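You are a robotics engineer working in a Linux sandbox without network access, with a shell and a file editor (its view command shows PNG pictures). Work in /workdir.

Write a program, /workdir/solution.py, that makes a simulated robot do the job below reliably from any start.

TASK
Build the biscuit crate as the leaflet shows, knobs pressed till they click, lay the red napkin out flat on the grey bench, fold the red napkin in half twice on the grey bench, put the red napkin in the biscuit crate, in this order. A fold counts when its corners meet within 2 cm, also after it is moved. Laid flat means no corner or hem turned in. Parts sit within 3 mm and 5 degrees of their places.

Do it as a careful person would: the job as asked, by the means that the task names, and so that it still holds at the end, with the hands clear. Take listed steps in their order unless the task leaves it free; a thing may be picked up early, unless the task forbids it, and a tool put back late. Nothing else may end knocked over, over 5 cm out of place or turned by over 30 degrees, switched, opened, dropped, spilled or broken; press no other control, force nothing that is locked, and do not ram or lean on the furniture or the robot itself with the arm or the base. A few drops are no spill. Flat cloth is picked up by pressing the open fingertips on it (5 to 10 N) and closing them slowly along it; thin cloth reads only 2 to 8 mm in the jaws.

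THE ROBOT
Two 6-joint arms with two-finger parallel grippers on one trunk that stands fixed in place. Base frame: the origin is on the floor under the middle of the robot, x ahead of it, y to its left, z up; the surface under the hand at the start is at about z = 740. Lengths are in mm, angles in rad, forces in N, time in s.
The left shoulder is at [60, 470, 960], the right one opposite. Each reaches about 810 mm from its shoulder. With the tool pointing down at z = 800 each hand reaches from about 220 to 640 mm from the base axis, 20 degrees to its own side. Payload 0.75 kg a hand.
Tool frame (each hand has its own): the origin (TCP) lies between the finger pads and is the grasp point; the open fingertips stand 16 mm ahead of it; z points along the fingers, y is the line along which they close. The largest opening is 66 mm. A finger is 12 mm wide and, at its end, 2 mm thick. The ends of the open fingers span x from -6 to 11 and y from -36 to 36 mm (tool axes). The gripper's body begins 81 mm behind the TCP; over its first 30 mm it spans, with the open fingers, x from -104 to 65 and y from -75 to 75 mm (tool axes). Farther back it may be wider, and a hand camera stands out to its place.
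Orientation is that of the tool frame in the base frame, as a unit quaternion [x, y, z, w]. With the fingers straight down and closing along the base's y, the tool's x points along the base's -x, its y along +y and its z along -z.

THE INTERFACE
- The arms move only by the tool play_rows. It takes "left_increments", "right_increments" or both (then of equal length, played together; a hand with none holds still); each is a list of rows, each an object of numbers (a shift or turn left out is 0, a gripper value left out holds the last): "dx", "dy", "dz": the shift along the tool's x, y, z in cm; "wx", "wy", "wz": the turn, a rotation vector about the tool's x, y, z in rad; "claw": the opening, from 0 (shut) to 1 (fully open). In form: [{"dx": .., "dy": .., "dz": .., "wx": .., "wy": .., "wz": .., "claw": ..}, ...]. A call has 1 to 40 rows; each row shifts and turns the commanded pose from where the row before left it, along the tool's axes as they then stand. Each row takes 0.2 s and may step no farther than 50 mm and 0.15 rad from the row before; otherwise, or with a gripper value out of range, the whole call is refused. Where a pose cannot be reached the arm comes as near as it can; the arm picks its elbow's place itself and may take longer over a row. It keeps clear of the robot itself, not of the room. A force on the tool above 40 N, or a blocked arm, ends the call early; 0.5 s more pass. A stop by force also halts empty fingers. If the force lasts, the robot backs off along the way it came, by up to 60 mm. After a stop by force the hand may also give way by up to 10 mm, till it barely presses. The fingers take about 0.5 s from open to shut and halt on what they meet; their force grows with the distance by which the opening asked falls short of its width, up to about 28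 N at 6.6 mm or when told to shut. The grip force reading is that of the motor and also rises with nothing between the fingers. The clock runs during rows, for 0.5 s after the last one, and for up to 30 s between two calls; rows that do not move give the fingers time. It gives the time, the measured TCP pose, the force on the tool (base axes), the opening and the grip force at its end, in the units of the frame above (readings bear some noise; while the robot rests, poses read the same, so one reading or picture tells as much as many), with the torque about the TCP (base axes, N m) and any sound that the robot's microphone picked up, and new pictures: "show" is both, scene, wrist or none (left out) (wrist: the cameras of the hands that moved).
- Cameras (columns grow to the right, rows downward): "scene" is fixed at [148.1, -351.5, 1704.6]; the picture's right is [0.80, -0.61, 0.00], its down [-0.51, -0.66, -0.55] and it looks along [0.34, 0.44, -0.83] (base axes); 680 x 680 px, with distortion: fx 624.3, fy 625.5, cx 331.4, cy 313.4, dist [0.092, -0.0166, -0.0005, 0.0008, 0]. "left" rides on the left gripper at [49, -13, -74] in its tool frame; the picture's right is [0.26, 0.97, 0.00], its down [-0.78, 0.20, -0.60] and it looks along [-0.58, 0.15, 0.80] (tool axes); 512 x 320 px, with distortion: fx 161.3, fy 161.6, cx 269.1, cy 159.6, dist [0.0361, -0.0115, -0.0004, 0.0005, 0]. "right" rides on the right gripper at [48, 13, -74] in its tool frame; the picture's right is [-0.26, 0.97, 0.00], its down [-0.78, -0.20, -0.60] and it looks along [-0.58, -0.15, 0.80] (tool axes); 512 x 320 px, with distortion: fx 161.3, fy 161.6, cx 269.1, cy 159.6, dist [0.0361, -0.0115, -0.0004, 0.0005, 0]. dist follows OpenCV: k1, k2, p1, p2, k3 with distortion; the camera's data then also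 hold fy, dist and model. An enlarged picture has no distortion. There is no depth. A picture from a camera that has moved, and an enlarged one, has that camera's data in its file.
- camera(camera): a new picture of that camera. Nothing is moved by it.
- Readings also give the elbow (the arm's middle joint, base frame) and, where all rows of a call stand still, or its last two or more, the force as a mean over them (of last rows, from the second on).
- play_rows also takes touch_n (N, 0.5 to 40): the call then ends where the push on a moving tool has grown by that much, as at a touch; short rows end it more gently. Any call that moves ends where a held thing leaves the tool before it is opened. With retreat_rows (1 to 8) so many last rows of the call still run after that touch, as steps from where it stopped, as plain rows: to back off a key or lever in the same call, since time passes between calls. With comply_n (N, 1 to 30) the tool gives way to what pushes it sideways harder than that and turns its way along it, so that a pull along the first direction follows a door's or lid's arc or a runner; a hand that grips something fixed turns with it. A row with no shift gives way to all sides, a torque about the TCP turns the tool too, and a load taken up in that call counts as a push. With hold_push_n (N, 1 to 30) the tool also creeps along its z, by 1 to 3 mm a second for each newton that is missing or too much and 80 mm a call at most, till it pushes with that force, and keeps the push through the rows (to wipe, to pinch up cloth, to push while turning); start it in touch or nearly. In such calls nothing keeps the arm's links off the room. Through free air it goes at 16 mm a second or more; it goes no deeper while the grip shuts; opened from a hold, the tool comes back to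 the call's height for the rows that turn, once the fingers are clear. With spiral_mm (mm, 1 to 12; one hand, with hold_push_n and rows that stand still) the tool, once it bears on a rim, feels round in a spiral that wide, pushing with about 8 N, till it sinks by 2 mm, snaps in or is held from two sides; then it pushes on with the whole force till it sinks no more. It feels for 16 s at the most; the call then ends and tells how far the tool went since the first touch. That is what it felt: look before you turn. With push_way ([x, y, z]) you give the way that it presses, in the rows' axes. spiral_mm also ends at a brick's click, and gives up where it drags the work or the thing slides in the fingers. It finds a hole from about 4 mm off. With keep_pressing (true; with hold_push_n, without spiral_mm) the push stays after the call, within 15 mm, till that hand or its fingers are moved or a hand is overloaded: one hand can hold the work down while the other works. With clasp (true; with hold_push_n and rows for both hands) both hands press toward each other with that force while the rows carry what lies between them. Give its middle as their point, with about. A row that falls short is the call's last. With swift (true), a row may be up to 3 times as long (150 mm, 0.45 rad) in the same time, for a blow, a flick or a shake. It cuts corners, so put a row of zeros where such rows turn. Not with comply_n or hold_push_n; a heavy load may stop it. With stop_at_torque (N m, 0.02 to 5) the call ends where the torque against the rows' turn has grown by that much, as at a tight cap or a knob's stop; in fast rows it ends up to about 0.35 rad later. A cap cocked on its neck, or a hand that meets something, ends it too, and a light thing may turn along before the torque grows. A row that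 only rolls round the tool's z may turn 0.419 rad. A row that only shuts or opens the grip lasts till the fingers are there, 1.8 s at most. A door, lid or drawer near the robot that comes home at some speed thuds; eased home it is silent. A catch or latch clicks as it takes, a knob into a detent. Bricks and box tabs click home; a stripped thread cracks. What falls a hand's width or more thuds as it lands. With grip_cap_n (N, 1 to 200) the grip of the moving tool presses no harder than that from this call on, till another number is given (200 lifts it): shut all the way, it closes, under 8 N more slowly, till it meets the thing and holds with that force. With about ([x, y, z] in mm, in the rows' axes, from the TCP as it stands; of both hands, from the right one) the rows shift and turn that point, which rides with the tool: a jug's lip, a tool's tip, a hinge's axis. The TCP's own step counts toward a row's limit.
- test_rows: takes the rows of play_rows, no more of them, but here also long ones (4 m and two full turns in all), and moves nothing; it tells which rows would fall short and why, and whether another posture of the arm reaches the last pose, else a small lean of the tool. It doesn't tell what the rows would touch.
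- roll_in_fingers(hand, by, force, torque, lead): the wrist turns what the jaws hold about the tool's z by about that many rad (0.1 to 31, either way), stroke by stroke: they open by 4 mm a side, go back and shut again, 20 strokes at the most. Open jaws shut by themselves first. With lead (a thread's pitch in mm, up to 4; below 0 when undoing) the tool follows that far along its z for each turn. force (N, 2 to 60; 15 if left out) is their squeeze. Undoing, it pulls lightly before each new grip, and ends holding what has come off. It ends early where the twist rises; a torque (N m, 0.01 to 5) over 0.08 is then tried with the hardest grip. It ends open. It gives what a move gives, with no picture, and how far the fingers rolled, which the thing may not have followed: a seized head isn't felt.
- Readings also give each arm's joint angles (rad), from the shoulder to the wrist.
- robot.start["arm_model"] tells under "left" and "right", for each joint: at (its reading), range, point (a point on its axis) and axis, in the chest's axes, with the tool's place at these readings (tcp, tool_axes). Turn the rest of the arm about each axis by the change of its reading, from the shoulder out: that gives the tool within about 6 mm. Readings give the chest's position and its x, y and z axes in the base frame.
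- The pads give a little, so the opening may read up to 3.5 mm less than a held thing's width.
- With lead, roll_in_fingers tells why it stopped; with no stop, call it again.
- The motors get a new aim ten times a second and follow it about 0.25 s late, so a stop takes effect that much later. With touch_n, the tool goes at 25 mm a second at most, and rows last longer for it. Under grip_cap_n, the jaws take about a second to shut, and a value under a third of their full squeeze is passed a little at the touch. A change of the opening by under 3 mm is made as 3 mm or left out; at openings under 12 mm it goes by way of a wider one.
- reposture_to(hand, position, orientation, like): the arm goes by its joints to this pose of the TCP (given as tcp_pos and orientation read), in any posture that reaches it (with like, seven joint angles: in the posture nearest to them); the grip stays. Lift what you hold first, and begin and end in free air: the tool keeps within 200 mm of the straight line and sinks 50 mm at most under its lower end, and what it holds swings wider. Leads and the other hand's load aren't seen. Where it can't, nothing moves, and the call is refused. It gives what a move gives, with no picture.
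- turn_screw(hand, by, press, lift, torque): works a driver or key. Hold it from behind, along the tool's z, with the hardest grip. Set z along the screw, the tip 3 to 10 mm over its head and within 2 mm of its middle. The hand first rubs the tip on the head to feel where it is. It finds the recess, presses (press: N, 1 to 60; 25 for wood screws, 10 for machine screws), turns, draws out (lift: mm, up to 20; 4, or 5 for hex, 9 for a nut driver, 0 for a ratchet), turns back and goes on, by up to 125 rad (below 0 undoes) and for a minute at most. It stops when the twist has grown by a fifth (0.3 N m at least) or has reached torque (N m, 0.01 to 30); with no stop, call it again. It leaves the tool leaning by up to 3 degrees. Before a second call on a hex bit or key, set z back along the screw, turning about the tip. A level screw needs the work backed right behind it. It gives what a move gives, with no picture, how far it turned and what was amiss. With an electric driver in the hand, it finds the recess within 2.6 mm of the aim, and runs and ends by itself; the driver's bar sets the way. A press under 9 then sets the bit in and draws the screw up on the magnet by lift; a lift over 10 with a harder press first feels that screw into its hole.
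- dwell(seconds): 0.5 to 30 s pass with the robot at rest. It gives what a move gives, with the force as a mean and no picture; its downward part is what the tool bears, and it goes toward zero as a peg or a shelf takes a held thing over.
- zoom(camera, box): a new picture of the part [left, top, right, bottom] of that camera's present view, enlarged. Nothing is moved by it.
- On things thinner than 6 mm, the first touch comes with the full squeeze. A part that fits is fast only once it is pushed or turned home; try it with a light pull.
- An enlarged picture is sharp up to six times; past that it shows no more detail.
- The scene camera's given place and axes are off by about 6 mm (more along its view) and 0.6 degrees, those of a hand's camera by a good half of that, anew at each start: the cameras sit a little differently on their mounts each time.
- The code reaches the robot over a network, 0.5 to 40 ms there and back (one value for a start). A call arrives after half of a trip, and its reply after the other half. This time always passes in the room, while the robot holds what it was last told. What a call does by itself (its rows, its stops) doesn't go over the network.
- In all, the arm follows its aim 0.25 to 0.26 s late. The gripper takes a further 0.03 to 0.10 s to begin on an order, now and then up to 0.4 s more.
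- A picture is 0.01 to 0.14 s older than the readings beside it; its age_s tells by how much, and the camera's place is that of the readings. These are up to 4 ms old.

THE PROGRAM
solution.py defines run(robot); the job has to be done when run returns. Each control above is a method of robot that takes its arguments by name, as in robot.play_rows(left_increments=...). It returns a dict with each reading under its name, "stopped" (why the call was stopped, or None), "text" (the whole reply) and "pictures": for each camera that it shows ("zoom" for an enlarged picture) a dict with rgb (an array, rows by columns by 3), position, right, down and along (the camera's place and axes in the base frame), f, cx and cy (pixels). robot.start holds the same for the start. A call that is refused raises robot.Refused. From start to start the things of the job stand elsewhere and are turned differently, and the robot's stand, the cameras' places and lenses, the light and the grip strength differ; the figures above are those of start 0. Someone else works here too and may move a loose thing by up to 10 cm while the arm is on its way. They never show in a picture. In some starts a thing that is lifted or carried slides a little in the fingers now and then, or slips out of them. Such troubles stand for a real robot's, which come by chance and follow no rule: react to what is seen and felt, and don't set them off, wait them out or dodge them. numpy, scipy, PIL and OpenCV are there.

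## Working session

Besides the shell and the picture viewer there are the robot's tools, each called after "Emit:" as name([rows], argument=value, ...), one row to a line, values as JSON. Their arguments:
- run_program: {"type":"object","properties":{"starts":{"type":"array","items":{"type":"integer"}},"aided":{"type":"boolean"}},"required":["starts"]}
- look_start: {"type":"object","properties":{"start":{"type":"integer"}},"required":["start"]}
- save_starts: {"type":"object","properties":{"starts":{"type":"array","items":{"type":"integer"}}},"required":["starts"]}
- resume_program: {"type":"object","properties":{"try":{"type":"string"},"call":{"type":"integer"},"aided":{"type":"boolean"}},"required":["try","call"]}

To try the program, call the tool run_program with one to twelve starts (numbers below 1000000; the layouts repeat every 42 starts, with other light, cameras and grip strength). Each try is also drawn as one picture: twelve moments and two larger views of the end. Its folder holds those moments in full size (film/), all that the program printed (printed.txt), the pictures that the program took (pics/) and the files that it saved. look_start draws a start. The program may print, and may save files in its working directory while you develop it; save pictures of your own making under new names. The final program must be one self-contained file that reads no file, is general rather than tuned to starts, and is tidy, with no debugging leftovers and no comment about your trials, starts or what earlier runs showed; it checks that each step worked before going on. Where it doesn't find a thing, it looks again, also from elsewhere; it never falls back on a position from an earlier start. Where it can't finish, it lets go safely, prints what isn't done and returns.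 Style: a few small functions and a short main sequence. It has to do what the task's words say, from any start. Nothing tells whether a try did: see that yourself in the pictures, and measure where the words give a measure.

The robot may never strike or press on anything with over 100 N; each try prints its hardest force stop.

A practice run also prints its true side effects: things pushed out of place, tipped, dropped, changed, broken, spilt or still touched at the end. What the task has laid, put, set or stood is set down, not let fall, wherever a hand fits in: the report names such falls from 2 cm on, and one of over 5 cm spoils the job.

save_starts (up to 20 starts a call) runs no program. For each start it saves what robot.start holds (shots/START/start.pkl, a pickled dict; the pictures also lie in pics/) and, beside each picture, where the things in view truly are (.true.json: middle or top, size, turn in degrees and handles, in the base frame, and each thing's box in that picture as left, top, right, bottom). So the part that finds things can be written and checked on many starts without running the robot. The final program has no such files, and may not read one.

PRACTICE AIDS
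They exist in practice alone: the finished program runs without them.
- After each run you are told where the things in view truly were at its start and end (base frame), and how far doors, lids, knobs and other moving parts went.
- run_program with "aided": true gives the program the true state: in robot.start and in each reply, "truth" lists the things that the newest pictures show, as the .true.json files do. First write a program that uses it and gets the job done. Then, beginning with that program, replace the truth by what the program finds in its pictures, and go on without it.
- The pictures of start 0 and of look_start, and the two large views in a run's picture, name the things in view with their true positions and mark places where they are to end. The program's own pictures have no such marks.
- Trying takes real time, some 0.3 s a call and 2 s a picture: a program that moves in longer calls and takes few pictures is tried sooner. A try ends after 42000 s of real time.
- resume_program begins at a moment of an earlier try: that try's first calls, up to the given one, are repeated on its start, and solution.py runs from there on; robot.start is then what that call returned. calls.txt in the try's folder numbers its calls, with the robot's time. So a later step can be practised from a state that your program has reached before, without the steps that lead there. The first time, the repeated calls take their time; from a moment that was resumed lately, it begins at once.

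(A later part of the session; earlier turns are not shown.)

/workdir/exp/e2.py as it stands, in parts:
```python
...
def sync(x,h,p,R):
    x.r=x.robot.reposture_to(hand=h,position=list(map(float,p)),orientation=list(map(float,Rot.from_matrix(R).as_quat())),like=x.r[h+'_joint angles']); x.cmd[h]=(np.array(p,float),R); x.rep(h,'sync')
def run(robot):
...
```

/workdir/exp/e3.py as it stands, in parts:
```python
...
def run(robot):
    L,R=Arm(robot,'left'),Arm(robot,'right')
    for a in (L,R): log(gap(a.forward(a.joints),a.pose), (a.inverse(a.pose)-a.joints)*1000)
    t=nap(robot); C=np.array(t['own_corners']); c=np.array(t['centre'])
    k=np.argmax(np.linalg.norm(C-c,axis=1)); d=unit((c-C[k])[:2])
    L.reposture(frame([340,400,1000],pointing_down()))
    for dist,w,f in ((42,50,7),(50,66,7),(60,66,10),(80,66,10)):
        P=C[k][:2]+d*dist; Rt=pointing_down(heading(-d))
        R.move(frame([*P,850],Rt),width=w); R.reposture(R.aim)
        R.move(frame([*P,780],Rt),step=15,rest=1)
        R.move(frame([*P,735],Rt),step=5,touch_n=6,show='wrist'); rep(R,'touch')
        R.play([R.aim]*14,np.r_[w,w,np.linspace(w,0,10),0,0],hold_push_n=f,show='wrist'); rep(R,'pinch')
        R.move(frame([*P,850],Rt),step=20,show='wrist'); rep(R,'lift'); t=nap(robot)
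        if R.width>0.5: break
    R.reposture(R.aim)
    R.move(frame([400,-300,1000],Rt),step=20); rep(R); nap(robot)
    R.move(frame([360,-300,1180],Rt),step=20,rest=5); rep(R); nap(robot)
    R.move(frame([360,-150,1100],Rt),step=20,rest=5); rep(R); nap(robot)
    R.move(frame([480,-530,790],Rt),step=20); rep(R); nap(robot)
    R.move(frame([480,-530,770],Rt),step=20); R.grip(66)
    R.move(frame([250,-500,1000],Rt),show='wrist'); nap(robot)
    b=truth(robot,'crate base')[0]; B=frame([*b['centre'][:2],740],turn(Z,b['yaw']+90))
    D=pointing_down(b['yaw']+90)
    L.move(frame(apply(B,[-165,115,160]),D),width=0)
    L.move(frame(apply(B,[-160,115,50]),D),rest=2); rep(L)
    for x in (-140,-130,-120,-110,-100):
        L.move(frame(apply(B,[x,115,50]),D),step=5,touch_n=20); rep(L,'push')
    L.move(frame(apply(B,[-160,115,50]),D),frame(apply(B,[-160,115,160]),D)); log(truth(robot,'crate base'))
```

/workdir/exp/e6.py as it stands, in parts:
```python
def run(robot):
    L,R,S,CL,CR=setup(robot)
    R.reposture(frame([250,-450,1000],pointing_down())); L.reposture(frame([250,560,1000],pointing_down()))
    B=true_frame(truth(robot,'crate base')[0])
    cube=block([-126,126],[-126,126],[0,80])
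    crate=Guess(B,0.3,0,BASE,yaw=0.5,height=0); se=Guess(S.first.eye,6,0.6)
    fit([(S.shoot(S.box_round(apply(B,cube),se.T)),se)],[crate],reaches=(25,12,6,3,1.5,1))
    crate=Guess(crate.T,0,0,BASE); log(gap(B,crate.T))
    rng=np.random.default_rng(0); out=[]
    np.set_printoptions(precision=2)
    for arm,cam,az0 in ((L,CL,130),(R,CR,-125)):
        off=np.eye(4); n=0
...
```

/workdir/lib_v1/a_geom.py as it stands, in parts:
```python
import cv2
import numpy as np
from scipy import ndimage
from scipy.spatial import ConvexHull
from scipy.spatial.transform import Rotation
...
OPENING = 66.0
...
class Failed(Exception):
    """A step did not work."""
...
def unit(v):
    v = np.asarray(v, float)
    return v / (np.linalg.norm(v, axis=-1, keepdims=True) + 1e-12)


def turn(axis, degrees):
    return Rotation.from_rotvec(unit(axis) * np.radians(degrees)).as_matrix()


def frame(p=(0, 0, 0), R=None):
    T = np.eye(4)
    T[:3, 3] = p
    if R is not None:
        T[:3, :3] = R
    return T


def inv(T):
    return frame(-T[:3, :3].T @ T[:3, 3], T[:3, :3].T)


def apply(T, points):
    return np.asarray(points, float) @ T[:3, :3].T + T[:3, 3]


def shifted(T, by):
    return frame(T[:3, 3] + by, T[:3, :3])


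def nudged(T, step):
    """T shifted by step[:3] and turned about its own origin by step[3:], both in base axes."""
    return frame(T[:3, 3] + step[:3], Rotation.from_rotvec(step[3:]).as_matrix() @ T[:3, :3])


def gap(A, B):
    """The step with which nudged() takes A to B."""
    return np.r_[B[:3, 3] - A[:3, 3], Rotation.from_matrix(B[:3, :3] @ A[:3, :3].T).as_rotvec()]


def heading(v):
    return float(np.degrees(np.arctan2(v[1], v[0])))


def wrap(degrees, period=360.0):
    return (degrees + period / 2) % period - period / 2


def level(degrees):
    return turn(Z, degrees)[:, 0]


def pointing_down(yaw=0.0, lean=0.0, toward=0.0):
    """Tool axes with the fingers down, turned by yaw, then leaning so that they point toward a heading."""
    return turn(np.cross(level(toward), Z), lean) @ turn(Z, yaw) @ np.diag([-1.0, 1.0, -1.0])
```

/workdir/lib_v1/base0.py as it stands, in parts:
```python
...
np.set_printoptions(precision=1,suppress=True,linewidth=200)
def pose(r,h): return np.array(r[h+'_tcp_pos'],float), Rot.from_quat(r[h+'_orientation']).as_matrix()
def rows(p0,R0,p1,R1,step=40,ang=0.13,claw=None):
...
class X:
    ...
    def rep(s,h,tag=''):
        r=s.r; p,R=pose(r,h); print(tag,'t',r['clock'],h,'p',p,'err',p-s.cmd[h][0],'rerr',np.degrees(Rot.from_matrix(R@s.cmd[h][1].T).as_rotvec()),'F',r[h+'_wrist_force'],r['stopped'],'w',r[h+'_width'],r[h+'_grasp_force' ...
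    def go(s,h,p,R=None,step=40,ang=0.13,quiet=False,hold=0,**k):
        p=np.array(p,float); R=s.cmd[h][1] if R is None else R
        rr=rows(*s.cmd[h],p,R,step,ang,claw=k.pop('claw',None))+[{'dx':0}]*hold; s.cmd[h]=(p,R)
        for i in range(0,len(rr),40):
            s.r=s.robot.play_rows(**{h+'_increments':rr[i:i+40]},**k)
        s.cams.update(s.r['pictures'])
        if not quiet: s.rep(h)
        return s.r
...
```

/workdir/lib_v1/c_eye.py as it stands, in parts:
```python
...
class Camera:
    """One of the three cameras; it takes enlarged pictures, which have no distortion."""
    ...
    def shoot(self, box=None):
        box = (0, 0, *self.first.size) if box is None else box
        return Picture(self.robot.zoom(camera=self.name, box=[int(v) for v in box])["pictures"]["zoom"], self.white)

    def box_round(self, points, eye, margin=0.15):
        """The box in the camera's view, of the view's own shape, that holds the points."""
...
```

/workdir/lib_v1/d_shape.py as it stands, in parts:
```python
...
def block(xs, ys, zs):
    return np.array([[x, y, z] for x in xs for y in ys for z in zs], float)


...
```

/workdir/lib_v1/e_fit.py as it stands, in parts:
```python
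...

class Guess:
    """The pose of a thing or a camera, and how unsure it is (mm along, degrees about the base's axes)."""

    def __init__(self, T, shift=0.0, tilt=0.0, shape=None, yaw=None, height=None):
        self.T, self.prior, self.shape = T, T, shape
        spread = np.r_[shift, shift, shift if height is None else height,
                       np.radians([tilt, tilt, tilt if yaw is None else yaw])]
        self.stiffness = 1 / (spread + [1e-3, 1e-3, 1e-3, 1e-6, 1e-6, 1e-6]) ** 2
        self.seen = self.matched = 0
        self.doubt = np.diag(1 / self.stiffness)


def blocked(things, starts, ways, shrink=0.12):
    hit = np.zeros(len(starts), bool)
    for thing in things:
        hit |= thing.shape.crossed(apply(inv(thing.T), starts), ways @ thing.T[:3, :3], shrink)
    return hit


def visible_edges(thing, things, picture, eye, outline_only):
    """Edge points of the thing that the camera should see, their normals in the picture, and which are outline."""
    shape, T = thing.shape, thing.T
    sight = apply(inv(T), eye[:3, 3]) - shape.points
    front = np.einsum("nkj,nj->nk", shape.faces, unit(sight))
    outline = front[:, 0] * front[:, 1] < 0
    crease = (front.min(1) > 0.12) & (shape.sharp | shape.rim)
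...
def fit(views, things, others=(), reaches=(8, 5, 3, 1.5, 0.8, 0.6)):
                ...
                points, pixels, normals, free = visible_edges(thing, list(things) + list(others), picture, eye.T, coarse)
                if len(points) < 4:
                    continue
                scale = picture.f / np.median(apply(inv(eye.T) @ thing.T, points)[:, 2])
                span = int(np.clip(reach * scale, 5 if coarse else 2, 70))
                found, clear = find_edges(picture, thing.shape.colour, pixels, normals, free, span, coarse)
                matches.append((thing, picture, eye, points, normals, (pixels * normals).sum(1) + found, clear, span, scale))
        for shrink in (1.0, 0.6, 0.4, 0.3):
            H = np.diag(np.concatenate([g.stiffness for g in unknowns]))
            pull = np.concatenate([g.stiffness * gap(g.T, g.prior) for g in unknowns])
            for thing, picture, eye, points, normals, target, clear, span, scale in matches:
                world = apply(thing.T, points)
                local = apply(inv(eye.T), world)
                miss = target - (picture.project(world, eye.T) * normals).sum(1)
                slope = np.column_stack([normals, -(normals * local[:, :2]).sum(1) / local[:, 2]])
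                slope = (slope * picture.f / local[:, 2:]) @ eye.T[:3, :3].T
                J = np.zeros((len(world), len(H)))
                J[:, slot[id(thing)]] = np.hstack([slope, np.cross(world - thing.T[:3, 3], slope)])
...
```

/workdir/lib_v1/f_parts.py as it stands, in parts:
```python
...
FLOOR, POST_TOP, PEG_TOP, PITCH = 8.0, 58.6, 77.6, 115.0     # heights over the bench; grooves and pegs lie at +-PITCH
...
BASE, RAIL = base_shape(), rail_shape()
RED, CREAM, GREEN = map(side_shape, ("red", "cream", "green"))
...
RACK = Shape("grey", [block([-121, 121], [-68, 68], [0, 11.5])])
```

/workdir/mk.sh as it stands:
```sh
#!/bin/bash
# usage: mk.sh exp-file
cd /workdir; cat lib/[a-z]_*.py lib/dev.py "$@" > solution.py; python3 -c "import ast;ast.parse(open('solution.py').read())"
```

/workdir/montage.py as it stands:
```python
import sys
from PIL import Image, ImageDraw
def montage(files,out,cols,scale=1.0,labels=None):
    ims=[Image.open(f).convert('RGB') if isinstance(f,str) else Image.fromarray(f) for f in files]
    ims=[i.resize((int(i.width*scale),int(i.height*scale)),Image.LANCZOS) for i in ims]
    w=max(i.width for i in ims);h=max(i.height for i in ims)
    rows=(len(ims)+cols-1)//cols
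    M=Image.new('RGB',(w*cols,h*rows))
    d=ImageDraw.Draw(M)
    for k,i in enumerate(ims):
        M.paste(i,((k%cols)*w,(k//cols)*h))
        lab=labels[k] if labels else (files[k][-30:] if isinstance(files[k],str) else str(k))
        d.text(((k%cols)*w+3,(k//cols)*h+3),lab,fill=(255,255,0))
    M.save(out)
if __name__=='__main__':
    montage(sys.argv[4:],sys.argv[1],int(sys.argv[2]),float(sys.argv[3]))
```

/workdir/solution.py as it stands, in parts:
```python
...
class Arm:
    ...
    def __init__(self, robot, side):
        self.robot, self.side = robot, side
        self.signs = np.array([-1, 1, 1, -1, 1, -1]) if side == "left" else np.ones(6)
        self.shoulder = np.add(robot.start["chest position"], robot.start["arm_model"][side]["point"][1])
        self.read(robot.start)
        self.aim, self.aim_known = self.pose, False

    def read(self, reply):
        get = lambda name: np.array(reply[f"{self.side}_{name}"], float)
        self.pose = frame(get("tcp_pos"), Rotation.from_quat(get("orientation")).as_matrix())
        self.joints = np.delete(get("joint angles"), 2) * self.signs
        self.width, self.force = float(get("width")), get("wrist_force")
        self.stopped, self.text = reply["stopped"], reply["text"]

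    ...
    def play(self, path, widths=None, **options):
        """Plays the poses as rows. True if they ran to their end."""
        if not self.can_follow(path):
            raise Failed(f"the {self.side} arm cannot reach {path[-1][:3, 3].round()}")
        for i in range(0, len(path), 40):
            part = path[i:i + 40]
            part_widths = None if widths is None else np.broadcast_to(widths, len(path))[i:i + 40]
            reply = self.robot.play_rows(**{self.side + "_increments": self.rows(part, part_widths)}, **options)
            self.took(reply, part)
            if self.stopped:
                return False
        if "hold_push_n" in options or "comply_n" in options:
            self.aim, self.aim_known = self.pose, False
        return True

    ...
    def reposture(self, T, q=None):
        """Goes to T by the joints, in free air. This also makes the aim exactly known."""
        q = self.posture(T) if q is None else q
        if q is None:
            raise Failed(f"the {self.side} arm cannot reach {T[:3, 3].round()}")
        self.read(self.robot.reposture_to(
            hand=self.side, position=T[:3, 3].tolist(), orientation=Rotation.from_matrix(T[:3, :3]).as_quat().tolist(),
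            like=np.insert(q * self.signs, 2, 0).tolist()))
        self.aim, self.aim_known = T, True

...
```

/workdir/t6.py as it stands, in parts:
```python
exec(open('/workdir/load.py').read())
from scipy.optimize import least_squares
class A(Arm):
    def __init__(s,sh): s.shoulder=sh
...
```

```bash
cd /workdir; python3 - <<'EOF'
import re
s=open('lib/a_geom.py').read()
s=s.replace('''def turn(axis, degrees):
    return Rotation.from_rotvec(unit(axis) * np.radians(degrees)).as_matrix()
''','''def rotation(vector):
    return cv2.Rodrigues(np.asarray(vector, float))[0]


def turn(axis, degrees):
    return rotation(unit(axis) * np.radians(degrees))
''')
s=s.replace("Rotation.from_rotvec(step[3:]).as_matrix() @ T[:3, :3]","rotation(step[3:]) @ T[:3, :3]")
s=s.replace("from scipy.spatial import ConvexHull","from scipy.optimize import least_squares\nfrom scipy.spatial import ConvexHull")
open('lib/a_geom.py','w').write(s)

s=open('lib/e_fit.py').read()
a=s.index('class Guess'); b=s.index('def blocked')
s=s[:a]+'''class Guess:
    """The pose of a thing or a camera, and how unsure it is (mm along and degrees about its own axes)."""

    def __init__(self, T, shape=None, shift=0.0, tilt=0.0):
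        self.shape, self.seen, self.matched = shape, 0, 0
        self.expect(T, shift, tilt)

    def expect(self, T, shift=0.0, tilt=0.0, axes=None):
        self.T = self.prior = T
        spread = np.r_[np.ones(3) * shift + 1e-3, np.radians(np.ones(3) * tilt) + 1e-6]
        axes = np.kron(np.eye(2), T[:3, :3] if axes is None else axes)
        self.stiffness, self.doubt = axes / spread ** 2 @ axes.T, axes * spread ** 2 @ axes.T
        return self

    @property
    def corners(self):
        return apply(self.T, self.shape.corners)

    @property
    def share(self):
        """The share of its edges that the last fit found in the pictures."""
        return self.matched / max(self.seen, 40)


'''+s[b:]
s=s.replace("H = np.diag(np.concatenate([g.stiffness for g in unknowns]))","H = block_diag(*[g.stiffness for g in unknowns])")
s=s.replace("g.stiffness * gap(g.T, g.prior)","g.stiffness @ gap(g.T, g.prior)")
open('lib/e_fit.py','w').write(s)
s=open('lib/a_geom.py').read()
s=s.replace("from scipy.optimize","from scipy.linalg import block_diag\nfrom scipy.optimize")
open('lib/a_geom.py','w').write(s)
EOF
cat > lib/b_arm.py <<'EOF'


# ---------------------------------------------------------------- arms

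UPPER, FOREARM, HAND, ELBOW_OFFSET = 305.85, 300.0, 199.8, 0.196
FLANGE = np.array([[0.0, 0, 1], [0, 1, 0], [-1, 0, 0]])
LIMITS = np.array([[-2.9, 2.9], [-1.7, 1.19], [0.5, 2.9], [-2.9, 2.9], [-1.65, 2.05], [-2.9, 2.9]])
EASY = np.array([0, 0, 0, 0, 1.0, 0])


def links(q):
    """Elbow, wrist and tool pose at the joint angles q, from the shoulder."""
    waist = rotation(q[0] * Z)
    fore = waist @ rotation((q[1] + q[2] - np.pi / 2) * Y) @ rotation(q[3] * X)
    R = fore @ rotation(q[4] * Y) @ rotation(q[5] * X) @ FLANGE
    elbow = UPPER * waist @ [np.sin(q[1] + ELBOW_OFFSET), 0, np.cos(q[1] + ELBOW_OFFSET)]
    wrist = elbow + FOREARM * fore[:, 0]
    return elbow, wrist, frame(wrist + HAND * R[:, 2], R)


def angles(T, near):
    """Joint angles for a tool pose (from the shoulder), the wrist's as near as can be to `near`."""
    w = T[:3, 3] - HAND * T[:3, 2]
    span = np.linalg.norm(w)
    bend = np.arccos(np.clip((span ** 2 - UPPER ** 2 - FOREARM ** 2) / (2 * UPPER * FOREARM), -1, 1))
    q = [np.arctan2(w[1], w[0]),
         np.arccos(w[2] / span) - np.arctan2(FOREARM * np.sin(bend), UPPER + FOREARM * np.cos(bend)) - ELBOW_OFFSET,
         bend + ELBOW_OFFSET]
    rest = (rotation(q[0] * Z) @ rotation((q[1] + q[2] - np.pi / 2) * Y)).T @ T[:3, :3] @ FLANGE.T
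    a, b, c = np.arctan2(rest[1, 0], -rest[2, 0]), np.arccos(np.clip(rest[0, 0], -1, 1)), np.arctan2(rest[0, 1], rest[0, 2])
    wrists = [near[3:] + wrap(np.array(v) - near[3:], 2 * np.pi) for v in ((a, b, c), (a + np.pi, -b, c + np.pi))]
    return np.r_[q, min(wrists, key=lambda v: np.abs(v - near[3:]) @ [1, 1, 0.3])]


def line(start, *stops, step=25.0):
    """Poses along straight lines from the start through the stops."""
    path = [start]
    for T in stops:
        A, d = path[-1], gap(path[-1], T)
        n = int(np.ceil(max(np.linalg.norm(d[:3]) / step, np.linalg.norm(d[3:]) / min(0.1, step / 150), 0.5)))
        path += [nudged(A, d * (i + 1) / n) for i in range(n)]
    return path[1:]


class Arm:
    """One arm. pose is where the tool truly is, goal where it was last sent, aim what the motors were told for that."""

    def __init__(self, robot, side):
        self.robot, self.side, self.camera = robot, side, Camera(robot, side)
        self.signs = np.array([-1, 1, 1, -1, 1, -1]) if side == "left" else np.ones(6)
        self.shoulder = np.add(robot.start["chest position"], robot.start["arm_model"][side]["point"][1])
        self.errors = np.zeros(15)       # of the joints' zeros, of the shoulder's place, and of the camera's mount
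        self.sightings = []
        self.read(robot.start)
        self.goal, self.q, self.aim, self.way = self.pose, self.joints, self.told(self.joints), np.ones(6)
        self.trim = np.zeros(6)
        self.mount = inv(self.aim) @ self.camera.first.eye

    def read(self, reply):
        get = lambda name: np.array(reply[f"{self.side}_{name}"], float)
        told = frame(get("tcp_pos") - self.shoulder, Rotation.from_quat(get("orientation")).as_matrix())
        self.joints = angles(told, np.delete(get("joint angles"), 2) * self.signs)
        self.width, self.force = float(get("width")), get("wrist_force")
        self.stopped, self.text = reply["stopped"], reply["text"]

    @property
    def pose(self):
        return self.forward(self.joints, self.errors)

    def told(self, q):
        return shifted(links(q)[2], self.shoulder)

    def forward(self, q, errors):
        return shifted(links(q + errors[:6])[2], self.shoulder + errors[6:9])

    def posture(self, T, near=EASY):
        """The joint readings at which the tool truly is at T; None where it is out of reach."""
        q = angles(shifted(T, -self.shoulder - self.errors[6:9]), near) - self.errors[:6]
        return q if np.all(q > LIMITS[:, 0]) and np.all(q < LIMITS[:, 1]) else None

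    def postures(self, path, q):
        """The joint readings along a path that begins next to q; None where the arm cannot follow it."""
        found = [q]
        for T in path:
            found.append(self.posture(T, found[-1]))
            if found[-1] is None or np.abs(found[-1] - found[-2]).max() > 0.6:
                return None
        return found[1:]

    # the camera on the hand

    def joints_of(self, picture):
        return angles(shifted(picture.eye @ inv(self.mount), -self.shoulder), self.joints)

    def eye(self, q, errors=None):
        errors = self.errors if errors is None else errors
        return self.forward(q, errors) @ nudged(self.mount, errors[9:])

    def learn(self, q, eye):
        """Takes in where the camera was found to be at these joint readings, and works out the arm's errors anew."""
        noise = eye.doubt + np.diag(np.repeat([0.3, 0.001], 3)) ** 2
        self.sightings.append((q, eye.T, np.linalg.cholesky(np.linalg.inv(noise)).T))
        usual = np.r_[np.radians([1, 0.7, 0.7, 3, 3, 3]), 5, 5, 3, 4, 4, 4, np.radians([0.35] * 3)]
        misses = lambda x: np.concatenate([x] + [w @ gap(self.eye(q, x * usual), T) for q, T, w in self.sightings])
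        self.errors = least_squares(misses, self.errors / usual, loss="soft_l1", f_scale=3).x * usual

    # moving

    def aim_for(self, q, lead=True):
        """What to tell the motors for these readings. Friction holds each joint back, most of all a rising shoulder."""
        if lead:
            self.way = np.where(np.abs(q - self.q) > 0.0015, np.sign(q - self.q), self.way)
        self.q = q
        rising = 0.65 + 0.004 * np.hypot(*links(q)[1][:2])
        lag = np.where(self.way > 0, [-0.12, 0.25, 0.0, -0.15, -0.25, -0.15], [0.12, rising, 0.7, 0.15, 0.25, 0.15])
        return self.told(q - np.radians(lag) + self.trim)

    def aims(self, path, lead):
        postures = self.postures(path, self.q)
        if postures is None:
            raise Failed(f"the {self.side} arm cannot reach {path[-1][:3, 3].round()}")
        return [self.aim] + [self.aim_for(q, lead) for q in postures]

    def took(self, reply, path, aims, exact):
        """Notes a reply. After a stop, or a push that the robot made by itself, the aim is about where the tool is."""
        self.read(reply)
        self.goal, self.aim = path[-1], aims[-1]
        if self.stopped or not exact:
            self.goal, self.q, self.aim = self.pose, self.joints, self.told(self.joints)

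    def play(self, path, width=None, lead=True, **options):
        return play({self: path}, width, lead, **options)

    def move(self, *stops, step=25.0, rest=0, **options):
        path = line(self.goal, *stops, step=step)
        return self.play(path + path[-1:] * rest, **options)

    def grip(self, width, rows=3, **options):
        self.play([self.goal] * rows, width, **options)

    def swing(self, T, q=None):
        """Goes to T by the joints, through free air."""
        q = self.posture(T) if q is None else q
        if q is None:
            raise Failed(f"the {self.side} arm cannot reach {T[:3, 3].round()}")
        self.trim = np.zeros(6)
        aim = self.aim_for(q)
        self.took(self.robot.reposture_to(
            hand=self.side, position=aim[:3, 3].tolist(), orientation=Rotation.from_matrix(aim[:3, :3]).as_quat().tolist(),
            like=np.insert(q * self.signs, 2, 0).tolist()), [T], [aim], True)


def play(paths, width=None, lead=True, **options):
    """Plays a path for one arm, or equally long ones for both. True if it ran to its end."""
    aims = {arm: arm.aims(path, lead) for arm, path in paths.items()}
    count = len(next(iter(paths.values())))
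    rows = {arm: [] for arm in paths}
    for i, opening in enumerate(np.broadcast_to(width, count)):
        steps = {arm: gap(poses[i], poses[i + 1]) for arm, poses in aims.items()}
        parts = int(max(max(np.linalg.norm(d[:3]) / 48, np.linalg.norm(d[3:]) / 0.145) for d in steps.values())) + 1
        for (arm, d), k in itertools.product(steps.items(), range(parts)):
            axes = nudged(aims[arm][i], d * k / parts)[:3, :3]
            row = dict(zip(("dx", "dy", "dz", "wx", "wy", "wz"), (np.r_[d[:3] @ axes / 10, d[3:] @ axes] / parts).tolist()))
            rows[arm].append(row if opening is None else dict(row, claw=float(opening) / OPENING))
    first = next(iter(paths))
    for i in range(0, len(rows[first]), 40):
        reply = first.robot.play_rows(**{arm.side + "_increments": rows[arm][i:i + 40] for arm in paths}, **options)
        if reply["stopped"]:
            break
    for arm, path in paths.items():
        arm.took(reply, path, aims[arm], "hold_push_n" not in options)
    return not reply["stopped"]
EOF
sed -i 's/^import cv2/import itertools\n\nimport cv2/' lib/a_geom.py
mv lib/b_arm.py lib/g_arm.py
cat > lib/h_cell.py <<'EOF'


# ---------------------------------------------------------------- looking

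CLOSE = (3, 1.5, 0.8, 0.6)               # how far (mm) the rounds of a fit look for an edge
NEAR = (8, 5) + CLOSE
FAR = (30, 20, 12) + NEAR


class Cell:
    """The robot, and what is known of the things on the bench."""

    def __init__(self, robot):
        self.robot = robot
        self.arms = self.left, self.right = Arm(robot, "left"), Arm(robot, "right")
        self.scene = Camera(robot, "scene")
        self.scene_eye = self.scene.first.eye
        self.things = []

    def views(self, regions, arms=(), scene=True, trust=1.0):
        """Enlarged pictures of each region (a set of points), each with a Guess of its camera."""
        views = []
        if scene:
            eye = Guess(self.scene_eye, None, 0.3 * trust, 0.02 * trust)
            views += [(self.scene.shoot(self.scene.box_round(points, eye.T)), eye) for points in regions]
        for arm in arms:
            pictures = [arm.camera.shoot(arm.camera.box_round(points, arm.eye(arm.joints))) for points in regions]
            eye = Guess(arm.eye(arm.joints_of(pictures[len(pictures) // 2])), None, trust, 0.15 * trust)
            views += [(picture, eye) for picture in pictures]
        return views

    def fit(self, views, things, reaches=NEAR):
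        fit(views, things, [t for t in self.things if t not in things], reaches)


def aimed(arm, target, distance, bearing, elevation, roll=0.0):
    """The tool pose from which the hand's camera sees the target clear of the fingers."""
    sight = -(np.cos(np.radians(elevation)) * level(bearing) + np.sin(np.radians(elevation)) * Z)
    right = unit(np.cross(Z, sight))
    axes = np.column_stack([right, np.cross(sight, right), sight]) @ turn(Z, roll) @ turn(X, -25)
    return frame(target - distance * sight, axes) @ inv(arm.mount)


def park(arm):
    arm.swing(frame([250, 560 if arm.side == "left" else -450, 1020], pointing_down()))


def calibrate(cell, arm, base):
    """Finds the errors of an arm's readings by looking at the crate's base from several sides."""
    side = 1 if arm.side == "left" else -1
    for distance, turned, elevation, roll in ((300, 0, 55, 0), (260, 35, 65, 50), (300, -30, 45, -40), (240, 20, 80, -50),
                                              (360, 30, 40, 10), (260, -15, 60, 60), (330, 0, 70, 0)):
        target = base.T[:3, 3] + 30 * Z
        T = aimed(arm, target, distance, heading(arm.shoulder - target) + side * turned, elevation, side * roll)
        if arm.posture(T) is None:
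            continue
        arm.swing(T)
        arm.grip(OPENING, 1)
        base.expect(base.T)
        picture = arm.camera.shoot()
        eye = Guess(arm.eye(arm.joints_of(picture)), None, 10, 4)
        cell.fit([(picture, eye)], [base], (30,) + FAR)
        pictures = [arm.camera.shoot(arm.camera.box_round(apply(base.T, block(xs, ys, [0, 80])), eye.T, 0))
                    for xs in ((-140, -40), (40, 140)) for ys in ((-140, -40), (40, 140))]
        cell.fit([(picture, eye) for picture in pictures], [base], CLOSE)
        log('cal', arm.side, base.matched, base.seen, gap(eye.prior, eye.T)[:3], np.degrees(gap(eye.prior, eye.T)[3:]))
        if base.share > 0.45:
            arm.learn(arm.joints_of(pictures[2]), eye)
    log('errors', np.degrees(arm.errors[:6]), arm.errors[6:12])
EOF
cat > lib/dev.py <<'EOF'


import time, pickle, os
np.set_printoptions(precision=1, suppress=True, linewidth=200)
LOG = open('log.txt', 'w')
CLOCK = [0.0, 0]
def log(*a):
    print('%4.0f #%d' % tuple(CLOCK), *['%.2f' % x if isinstance(x, float) else x for x in a], file=LOG); LOG.flush()
class Spy:
    def __init__(s, robot): s.r = robot; s.start = robot.start; s.Refused = robot.Refused
    def __getattr__(s, n):
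        f = getattr(s.r, n)
        def g(**k):
            CLOCK[1] += 1
            r = f(**k)
            if 'clock' in r: CLOCK[0] = r['clock']
            if r.get('stopped'): log('   STOP', n, r['stopped'][:150])
            for l in r.get('text', '').split('\n'):
                if 'sound' in l or 'hear' in l: log('   SOUND', l[:150])
            return r
        return g
def rep(a, tag=''):
    g = gap(a.goal, a.pose)
    log(tag, a.side[0], 'p', a.pose[:3, 3], 'err', g[:3], np.degrees(g[3:]), 'F', a.force, 'w', a.width)
def truths(robot, cam='scene'):
    return robot.camera(camera=cam).get('truth', [])
def truth(robot, name, cam='scene'):
    return [t for t in truths(robot, cam) if t['name'] == name]
def true_frame(t,z=740,dyaw=90):
    return frame([*t['centre'][:2],z],turn(Z,t['yaw']+dyaw))
def deg(g): return np.r_[g[:3], np.degrees(g[3:])]
def draw(name, views, things, others=()):
    ims=[]
    for pic, eye in views:
        im = pic.rgb.copy()
        for t in things:
            pts,px,n,free=visible_edges(t,list(things)+[o for o in others if o not in things],pic,eye.T,False)
            for p,f in zip(px,free):
                x,y=p.astype(int); im[y:y+2,x:x+2]=(0,255,255) if f else (0,0,255)
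        k=400/im.shape[0]
        ims.append(cv2.resize(im,None,fx=k,fy=k,interpolation=cv2.INTER_AREA if k<1 else cv2.INTER_CUBIC))
    cv2.imwrite('v%04d_%s.jpg' % (CLOCK[1], name), np.hstack(ims)[..., ::-1])
EOF
cat > exp/e7.py <<'EOF'


def rel(part, seat):
    D = inv(seat) @ part.T
    return apply(D, [[-109, 0, 0], [109, 0, 0]]) - [[-109, 0, 0], [109, 0, 0]], np.degrees(gap(np.eye(4), D)[3:])

def plan(arm, part, seat, height):
    best = None
    for flip, half, lean in itertools.product((0, 180), (0, 180), (0, 10, -10, 20, -20, 30, -30)):
        hold = frame([0, 0, height], turn(Y, lean) @ pointing_down(flip))
        S = seat @ frame(R=turn(Z, half))
        qs = [arm.posture(shifted(T @ hold, up * Z)) for T in (part.T, S) for up in (0, 110)]
        if any(q is None for q in qs): continue
        cost = abs(lean) / 10 + sum(6 * max(0, 1.0 - q[2]) + 0.1 * abs(q[5]) + 3 * max(0, 0.5 - q[4]) for q in qs)
        if best is None or cost < best[0]: best = cost, hold, S, (flip, half, lean)
    log('plan', best[0], best[3])
    return best[1:3]

def observe(cell, part, base, tag):
    L, R = cell.arms
    ends = [apply(part.T, block([x - 25, x + 25], [-20, 20], [-50, 50])) for x in (-105, 105)]
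    views = cell.views(ends, [R]) + cell.views([np.vstack([part.corners, base.corners])], [R])
    views = views[:4] + [(views[4][0], views[0][1]), (views[5][0], views[2][1])]
    L.read(cell.robot.dwell(seconds=0.5)) if False else None
    q = L.joints_of(L.camera.shoot()); L.joints = q
    part.expect(part.T, (4, 1.5, 4), (0.7, 3, 0.7)); base.expect(base.T, (3, 3, 0), (0, 0, 1))
    cell.fit(views, [part, base])
    draw(tag, views, [part, base], cell.things)
    log('obs', tag, part.matched, part.seen, base.matched, base.seen, 'part', deg(gap(part.prior, part.T)), 'base', deg(gap(base.prior, base.T))[[0, 1, 5]], 'sd', np.sqrt(np.diag(part.doubt))[:3])

def run(robot):
    robot = Spy(robot)
    cell = Cell(robot); L, R = cell.arms
    park(R); park(L)
    tr = truths(robot)
    named = lambda n: [t for t in tr if t['name'] == n]
    base = Guess(true_frame(named('crate base')[0]), BASE, (3, 3, 0), (0, 0, 1))
    flat = dict(shift=(2, 2, 0), tilt=(0.2, 0, 0.5))
    cream, red, g1, g2 = [Guess(true_frame(t, 748, 0), s, **flat) for n, s in (('cream arched side', CREAM), ('red star side', RED), ('green fir side', GREEN)) for t in named(n)]
    rails = [Guess(true_frame(t, 760, 0), RAIL, **flat) for t in named('handle rail')]
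    rack = Guess(cream.T @ frame([0, 17.5, 0]), RACK)
    cell.things = [base, cream, red, g1, g2, *rails, rack]
    views = cell.views([base.corners, np.vstack([p.corners for p in cell.things[1:]])], trust=25)
    cell.fit(views[:1], [base], FAR); cell.fit(views, cell.things[:-1], NEAR)
    draw('first', views, cell.things[:-1], cell.things)
    cell.scene_eye = views[0][1].T
    log([(t.matched, t.seen) for t in cell.things], deg(gap(views[0][1].prior, views[0][1].T)))
    calibrate(cell, L, base); park(L); calibrate(cell, R, base)
    for name, part, at, yaw in (('cream', cream, (1, 0), 90), ('red', red, (-1, 0), 90), ('g1', g1, (0, -1), 0), ('g2', g2, (0, 1), 0)):
        place = frame([at[0] * PITCH, at[1] * PITCH, FLOOR], turn(Z, yaw))
        hold, seat = plan(L, part, base.T @ place, part.shape.corners[:, 2].max() - 9)
        place = inv(base.T) @ seat
        R.swing(aimed(R, seat[:3, 3] * 0.6 + base.T[:3, 3] * 0.4 + 40 * Z, 400, -105, 36))
        L.swing(shifted(part.T @ hold, 120 * Z))
        L.move(shifted(part.T @ hold, 45 * Z), width=20, rest=1); rep(L, 'above')
        L.move(part.T @ hold, step=8, rest=1); rep(L, 'at')
        L.grip(0, 4); rep(L, 'shut')
        hold = inv(part.T) @ L.pose; log('hold', hold[:3, 3])
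        L.move(shifted(L.goal, 25 * Z), step=6); rep(L, 'out')
        L.move(shifted(L.goal, 100 * Z)); rep(L, 'lifted')
        L.swing(shifted(base.T @ place @ hold, 130 * Z))
        L.move(shifted(base.T @ place @ hold, 82 * Z), step=10, rest=2); rep(L, 'hover')
        for up in (82, 55):
            part.T = L.pose @ inv(hold)
            observe(cell, part, base, name + str(up))
            hold = inv(part.T) @ L.pose; log('hold', hold[:3, 3], 'rel', *rel(part, base.T @ place))
            L.trim += 0.5 * (L.q - L.joints)
            if up == 82:
                L.move(shifted(base.T @ place @ hold, 74 * Z), shifted(base.T @ place @ hold, 55 * Z), step=4, rest=2); rep(L, 'low')
        L.move(shifted(base.T @ place @ hold, 53 * Z), shifted(base.T @ place @ hold, 40 * Z), step=2, rest=2); rep(L, 'in?')
        for k in range(3):
            if (L.pose[2, 3] - L.goal[2, 3]) < 4: break
            part.T = L.pose @ inv(hold); observe(cell, part, base, name + 'stuck'); log('rel', *rel(part, base.T @ place))
            T = L.goal
            L.play([nudged(T, np.r_[(2 + k) * level(a) * min(1, a / 360), 0, 0, 0.012 * np.sin(np.radians(a * 0.6))]) for a in range(0, 1080, 45)] + [T, T], lead=False); rep(L, 'wiggled')
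        L.move(shifted(base.T @ place @ hold, 20 * Z), step=5, rest=1); rep(L, 'half')
        if (L.pose[2, 3] - L.goal[2, 3]) < 6:
            L.move(shifted(base.T @ place @ hold, -3 * Z), step=5, rest=1); rep(L, 'down')
        L.grip(24, 3)
        L.move(shifted(L.goal, 120 * Z))
        part.T = base.T @ place
        observe(cell, part, base, name + 'done'); log('rel', *rel(part, base.T @ place))
EOF
./mk.sh exp/e7.py
```

```text
(no output)
```

Emit:
run_program(starts=[5,29], aided=true)

```text
start 5: the program crashed; ended at 125 s after 191 calls; force stops 0; side effects: none; picture: runs/013_start5/film.png
truly, at the start (base frame, mm): crate base middle [435.0, 98.0, 779.0], turned -83.0 degrees; green fir side middle [469.0, 404.0, 773.0], turned 3.0 degrees; red star side middle [471.0, 369.0, 773.0], turned 3.0 degrees; cream arched side middle [473.0, 334.0, 784.0], turned 3.0 degrees; green fir side middle [475.0, 299.0, 773.0], turned 3.0 degrees; handle rail middle [465.0, 485.0, 781.0], turned 3.0 degrees; handle rail middle [467.0, 442.0, 781.0], turned 3.0 degrees; red corner knob middle [309.0, 509.0, 751.0], turned 95.0 degrees; red corner knob middle [305.0, 441.0, 759.0], turned -124.0 degrees; red corner knob middle [259.0, 345.0, 751.0], turned 161.0 degrees; red corner knob middle [330.0, 303.0, 759.0], turned -12.0 degrees; red napkin middle [483.0, -229.0, 757.0], its own corners [[441.0, -255.0, 740.0], [388.0, -229.0, 757.0], [434.0, -199.0, 771.0], [572.0, -304.0, 741.0]], 25% lying open; grey bench top [645.0, 30.0, 740.0], turned 90.0 degrees; biscuit crate top [435.0, 98.0, 749.0], turned -83.0 degrees; crate parts board middle [445.0, 387.0, 750.0], turned -87.0 degrees; biscuit crate leaflet middle [765.0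, 154.0, 873.0], turned -85.0 degrees
truly, at the end (base frame, mm): crate base middle [435.0, 96.0, 779.0], turned -83.0 degrees; green fir side middle [449.0, -18.0, 775.0], turned -173.0 degrees; red star side middle [321.0, 81.0, 810.0], turned -83.0 degrees; cream arched side middle [549.0, 110.0, 786.0], turned 97.0 degrees; green fir side middle [475.0, 299.0, 773.0], turned 3.0 degrees; handle rail middle [465.0, 484.0, 781.0], turned 3.0 degrees; handle rail middle [467.0, 442.0, 781.0], turned 3.0 degrees; red corner knob middle [309.0, 509.0, 751.0], turned 95.0 degrees; red corner knob middle [305.0, 441.0, 759.0], turned -124.0 degrees; red corner knob middle [259.0, 345.0, 751.0], turned 161.0 degrees; red corner knob middle [330.0, 303.0, 759.0], turned -12.0 degrees; red napkin middle [483.0, -229.0, 757.0], its own corners [[441.0, -255.0, 740.0], [388.0, -229.0, 757.0], [434.0, -199.0, 771.0], [572.0, -304.0, 741.0]], 25% lying open; grey bench top [645.0, 30.0, 740.0], turned 90.0 degrees; biscuit crate top [435.0, 96.0, 749.0], turned -83.0 degrees; biscuit crate leaflet middle [765.0, 154.0, 873.0], turned -85.0 degrees; crate parts board middle [445.0, 387.0, 750.0], turned -87.0 degrees
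Traceback (most recent call last):
  File "solution.py", line 734, in run
    R.swing(aimed(R, seat[:3, 3] * 0.6 + base.T[:3, 3] * 0.4 + 40 * Z, 400, -105, 36))
    ~~~~~~~^^^^^^^^^^^^^^^^^^^^^^^^^^^^^^^^^^^^^^^^^^^^^^^^^^^^^^^^^^^^^^^^^^^^^^^^^^^
  File "solution.py", line 546, in swing
    self.took(self.robot.reposture_to(
              ~~~~~~~~~~~~~~~~~~~~~~~^
  File "solution.py", line 654, in g
    r = f(**k)
Refused: it found no way there; nothing moved

start 29: the program crashed; ended at 52 s after 90 calls; force stops 0; side effects: crate back is still touched; picture: runs/013_start29/film.png
truly, at the start (base frame, mm): crate base middle [446.0, 82.0, 779.0], turned -92.0 degrees; green fir side middle [475.0, 405.0, 773.0], turned 0.0 degrees; red star side middle [475.0, 370.0, 773.0], turned 0.0 degrees; cream arched side middle [475.0, 335.0, 784.0], turned 0.0 degrees; green fir side middle [475.0, 300.0, 773.0], turned 0.0 degrees; handle rail middle [475.0, 486.0, 781.0], turned 0.0 degrees; handle rail middle [475.0, 443.0, 781.0], turned 0.0 degrees; red corner knob middle [310.0, 470.0, 762.0], turned -90.0 degrees; red corner knob middle [418.0, 258.0, 751.0], turned -155.0 degrees; red corner knob middle [324.0, 391.0, 759.0], turned 116.0 degrees; red corner knob middle [310.0, 310.0, 762.0], turned -90.0 degrees; red napkin middle [433.0, -210.0, 756.0], its own corners [[394.0, -251.0, 741.0], [335.0, -190.0, 742.0], [381.0, -106.0, 741.0], [548.0, -275.0, 741.0]], 33% lying open; grey bench top [645.0, 30.0, 740.0], turned 90.0 degrees; biscuit crate top [446.0, 82.0, 749.0], turned -92.0 degrees; crate parts board middle [450.0, 390.0, 750.0], turned -90.0 degrees
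truly, at the end (base frame, mm): crate base middle [446.0, 82.0, 779.0], turned -92.0 degrees; green fir side middle [475.0, 405.0, 773.0], turned 0.0 degrees; red star side middle [475.0, 370.0, 773.0], turned 0.0 degrees; cream arched side middle [478.0, 332.0, 911.0], turned 0.0 degrees; green fir side middle [475.0, 300.0, 773.0], turned 0.0 degrees; handle rail middle [475.0, 486.0, 781.0], turned 0.0 degrees; handle rail middle [475.0, 443.0, 781.0], turned 0.0 degrees; red corner knob middle [310.0, 470.0, 762.0], turned -90.0 degrees; red corner knob middle [418.0, 258.0, 751.0], turned -155.0 degrees; red corner knob middle [324.0, 391.0, 759.0], turned 116.0 degrees; red corner knob middle [310.0, 310.0, 762.0], turned -90.0 degrees; red napkin middle [433.0, -210.0, 756.0], its own corners [[394.0, -251.0, 741.0], [335.0, -190.0, 742.0], [381.0, -106.0, 741.0], [548.0, -275.0, 741.0]], 33% lying open; grey bench top [645.0, 30.0, 740.0], turned 90.0 degrees; biscuit crate top [446.0, 82.0, 749.0], turned -92.0 degrees; crate parts board middle [450.0, 390.0, 750.0], turned -90.0 degrees; biscuit crate leaflet middle [821.0, 41.0, 873.0], turned -94.0 degrees
Traceback (most recent call last):
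  File "solution.py", line 742, in run
    L.swing(shifted(base.T @ place @ hold, 130 * Z))
    ~~~~~~~^^^^^^^^^^^^^^^^^^^^^^^^^^^^^^^^^^^^^^^^^
  File "solution.py", line 543, in swing
    raise Failed(f"the {self.side} arm cannot reach {T[:3, 3].round()}")
<run_path>.Failed: the left arm cannot reach [561.  78. 940.]
```

```bash
cd /workdir; cut -c1-220 runs/013_start5/log.txt; ls runs/013_start5/
```

```text
   4 #5 [(1240, 1500), (353, 361), (324, 343), (310, 331), (337, 348), (463, 565), (276, 514), (0, 0)] [ 3.6 -3.1  3.   0.4 -0.2 -0.2]
   8 #12 cal left 770 881 [-6.3  5.3  5.5] [-1.9  1.7  3.9]
  10 #19 cal left 695 924 [-0.9 -1.9  1.3] [-0.2 -0.5  0.2]
  13 #26 cal left 1083 1263 [ 0.7  2.6 -0.4] [ 0.1  0.2 -0.2]
  17 #33 cal left 575 869 [ 2.5 -1.9  0.8] [ 0.2  0.2 -0.1]
  19 #40 cal left 987 1164 [ 0.4 -1.3  1.1] [-0.1  0.1  0.1]
  23 #47 cal left 841 990 [ 1.3  1.2 -0.3] [-0.3  0.2 -0.1]
  26 #54 cal left 763 863 [1.1 0.7 0.2] [-0.1  0.1 -0. ]
  26 #54 errors [-0.4 -0.1 -0.4 -0.3  0.4 -4.7] [ 2.1  5.1 -2.5  4.1  0.5 -7.8]
  31 #62 cal right 829 909 [-0.4  2.3 -6.2] [ 2.9  3.7 -6.2]
  33 #69 cal right 1072 1227 [0.4 1.  1.3] [ 0.7 -0.2  0.1]
  36 #76 cal right 942 1108 [-0.8 -1.2 -0.5] [-0.1 -0.   0.2]
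  40 #83 cal right 884 1017 [-1.2  0.9  0.6] [-0.3 -0.4 -0.4]
  40 #83 errors [-1.5 -0.4  0.8  3.4 -0.7  4.3] [-2.   3.4 -2.7  0.7 -1.1  3.2]
  40 #83 plan 3.52 (0, 0, 30)
  45 #86 above l p [473.8 333.8 856.8] err [ 1.  -0.2  0.8] [ 0.4 -0.3  0.2] F [ 4.1 -1.2  3.4] w 20.50
  47 #87 at l p [474.2 333.5 811.3] err [ 1.5 -0.5  0.3] [ 0.2 -0.3  0.1] F [ 3.4 -0.3  3.5] w 20.50
  49 #88 shut l p [474.  334.5 810.7] err [ 1.3  0.5 -0.3] [ 0.3 -0.3 -0. ] F [ 8.8 -1.1  9.1] w 5.50
  49 #88 hold [ 1.3  0.5 62.7]
  50 #89 out l p [473.4 334.7 834.3] err [ 0.6  0.7 -1.7] [ 0.1 -0.1 -0.3] F [-2.8  0.3 -6.6] w 5.50
  52 #90 lifted l p [472.  334.4 935.2] err [-0.8  0.4 -0.8] [ 0.3 -0.2 -0.1] F [-1.1  0.4 -6.8] w 5.50
  56 #92 hover l p [549.3 115.7 890.8] err [ 0.1  0.6 -1.9] [0.3 0.  0.2] F [ 5.2 -1.6  4.4] w 5.50
  56 #99 obs cream82 474 1303 1846 2833 part [-1.3  3.  -2.2  0.3  0.6 -0.2] base [-0.3 -0.1 -0. ] sd [0.7 1.  0.7]
  56 #99 hold [-1.  -0.1 64.7] rel [[ 4.2  0.5 76.6]
 [ 4.2  0.5 79.3]] [ 0.5 -0.7  0. ]
  59 #100 low l p [550.  112.8 867.4] err [ 0.3  0.  -0.3] [-0.3  0.   0.1] F [ 3.7 -2.   3.3] w 5.50
  59 #107 obs cream55 361 1274 1855 2876 part [-0.2  1.1  0.1  0.3 -0.  -0. ] base [-0.2  0.   0. ] sd [0.7 1.2 0.9]
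  59 #107 hold [-1.2 -0.4 64.5] rel [[ 0.6 -0.5 54.9]
 [ 0.6 -0.2 54.7]] [0.  0.  0.1]
  62 #108 in? l p [549.9 112.6 852. ] err [ 0.  -0.2 -0.5] [-0.3  0.   0.1] F [ 4.3 -1.6  4.3] w 5.50
  64 #109 half l p [549.7 112.6 832.4] err [-0.2 -0.1 -0.1] [-0.3 -0.   0.1] F [ 4.2 -1.3  3.2] w 5.50
  66 #110 down l p [550.4 111.9 812.6] err [ 0.6 -0.8  3.1] [-0.7 -0.2  0.1] F [ 5.9 -1.7  8. ] w 5.50
  69 #119 obs creamdone 438 1111 1711 2678 part [ 0.5 -0.5  0.4 -0.1 -0.  -0.1] base [ 0.1  0.3 -0. ] sd [0.8 1.3 1.1]
  69 #119 rel [[-0.8 -0.1  0.7]
 [-0.8 -0.3  0.2]] [ 0.   0.1 -0.1]
  69 #119 plan 0.16 (0, 180, 0)
  74 #122 above l p [472.5 369.9 836.4] err [1.6 1.  2.4] [ 0.1 -0.4 -0.1] F [ 3.4 -0.7  4.8] w 20.30
  76 #123 at l p [472.7 369.8 790.6] err [1.8 0.9 1.6] [ 0.1 -0.4 -0.2] F [ 3.4 -1.7  4.6] w 20.30
  78 #124 shut l p [472.5 370.4 789.6] err [1.6 1.5 0.6] [ 0.1 -0.3 -0.1] F [1.4 0.5 5.9] w 4.90
  78 #124 hold [ 1.6  1.4 41.6]
  79 #125 out l p [469.5 370.9 812.5] err [-1.4  1.9 -1.5] [ 0.1  0.2 -0.1] F [-1.2  0.2 -7.3] w 4.90
  80 #126 lifted l p [469.8 370.5 912.4] err [-1.   1.6 -1.6] [ 0.1  0.2 -0.1] F [-1.2 -0.5 -7.5] w 4.90
  84 #128 hover l p [323.5  85.8 872.1] err [ 0.9 -0.   0.4] [-0.  -0.1 -0.1] F [ 1.8 -2.5  4.9] w 4.90
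  84 #135 obs red82 685 1312 2192 3320 part [ 1.7 -1.7 -1.  -0.1  0.2 -0. ] base [-0.3 -0.2  0. ] sd [0.7 1.9 1.3]
  84 #135 hold [-0.1 -0.3 42.6] rel [[ 1.9  3.  81.2]
 [ 1.9  2.5 81.7]] [-0.1 -0.1 -0.1]
  87 #136 low l p [321.2  87.2 847.4] err [0.8 0.  1.8] [ 0.1 -0.2 -0.2] F [ 1.3 -0.2  6. ] w 4.90
  87 #143 obs red55 571 1307 1936 3192 part [-0.2  0.1  0.2 -2.8 -0.  -0.1] base [ 0.2 -0.3  0.1] sd [0.8 2.3 1.6]
  87 #143 hold [ 1.7 -0.2 42.6] rel [[-0.4  1.2 51.8]
 [-0.6 -0.1 62.3]] [-0.1 -2.7 -0.3]
  91 #144 in? l p [320.7  85.1 830.2] err [-0.2  0.1 -0.4] [ 0.1 -0.1  0.3] F [-0.2  0.6  6.7] w 4.90
  93 #145 half l p [321.3  84.3 821.3] err [ 0.3 -0.7 10.7] [-0.6 -0.4  0.4] F [-2.1  3.8 23. ] w 4.90
  96 #154 obs reddone 70 851 2043 3412 part [-0.3  0.6 -0.   0.1 -0.  -0.2] base [-0.1 -1.8  0.6] sd [1.  3.2 2.2]
  96 #154 rel [[-3.6  1.6  0.1]
 [-3.6 -1.5 -0.1]] [ 0.   0.1 -0.8]
  96 #154 plan 6.87 (0, 180, 30)
 100 #157 above l p [470.1 404.  834. ] err [1.  0.2 0. ] [-0.2 -0.2  0.1] F [ 3.8 -0.6  3.2] w 20.00
 102 #158 at l p [470.8 403.8 789.8] err [1.7 0.  0.8] [-0.2 -0.2  0.2] F [ 4.  -0.7  3.3] w 20.00
 104 #159 shut l p [470.2 404.3 789.3] err [1.1 0.5 0.3] [-0.2 -0.2  0.3] F [-0.4  0.4  5.9] w 4.90
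 104 #159 hold [ 1.1  0.5 41.3]
 105 #160 out l p [468.6 404.5 813.2] err [-0.5  0.7 -0.8] [-0.2  0.4  0. ] F [-2.6  0.  -6.4] w 4.90
 107 #161 lifted l p [469.1 404.9 913.4] err [-0.1  1.1 -0.6] [0.1 0.1 0.4] F [-2.1  0.2 -6.4] w 4.90
 111 #163 hover l p [448.  -16.5 869.3] err [-0.7 -0.3 -2. ] [-0.  -0.   0.2] F [ 3.3 -5.1  3.5] w 4.90
 111 #170 obs g182 879 1365 1268 3285 part [-2.2 -0.3 -0.8  0.2  0.9  0.1] base [-0.1 -0.4 -0. ] sd [0.6 0.6 0.4]
 111 #170 hold [-0.1 -0.  42.2] rel [[ 2.8 -0.6 77.8]
 [ 2.8  0.5 80.8]] [-0.3 -0.8  0.3]
 114 #171 low l p [448.9 -15.8 844.7] err [-0.9  0.1 -0.5] [ 0.1  0.1 -0.2] F [ 3.6 -4.4  3.4] w 4.90
 114 #178 obs g155 771 1366 1332 3272 part [-1.  -0.2  0.3  0.4  0.5  0.1] base [-0.  -0.1  0. ] sd [0.6 0.6 0.4]
 114 #178 hold [-0.4 -0.6 42.1] rel [[ 1.9  0.  53.9]
 [ 1.9 -0.6 55.7]] [-0.5 -0.5 -0.2]
 118 #179 in? l p [450.2 -15.4 828.4] err [ 0.2 -0.1 -1.7] [-0.2 -0.1 -0.1] F [ 2.  -3.2  3.2] w 4.90
 120 #180 half l p [450.1 -14.9 807.7] err [ 0.1  0.4 -2.4] [-0.2 -0.1 -0.1] F [-1.4  2.7  2.8] w 4.90
 121 #181 down l p [450.4 -15.7 793.1] err [ 0.3 -0.4  6. ] [-0.3 -0.3 -0.1] F [-5.9  9.  11.1] w 4.90
 124 #190 obs g1done 340 812 1163 3250 part [-0.8  0.  -0.3 -0.1 -0.   0. ] base [0.1 0.  0. ] sd [1.  1.3 1.3]
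 124 #190 rel [[ 0.8 -0.1 -0.3]
 [ 0.8 -0.1 -0.3]] [0.1 0.  0. ]
 124 #190 plan 0.21 (0, 0, 0)
calls.txt
film
film.png
log.txt
pics
printed.txt
solution.py
v0005_first.jpg
v0099_cream82.jpg
v0107_cream55.jpg
v0119_creamdone.jpg
v0135_red82.jpg
v0143_red55.jpg
v0154_reddone.jpg
v0170_g182.jpg
v0178_g155.jpg
v0190_g1done.jpg
```

```bash
cd /workdir/runs/013_start5; python3 ../../montage.py ../../tmp/m1.png 1 0.62 v0099_cream82.jpg v0135_red82.jpg v0143_red55.jpg v0154_reddone.jpg v0178_g155.jpg
```

```text
(no output)
```

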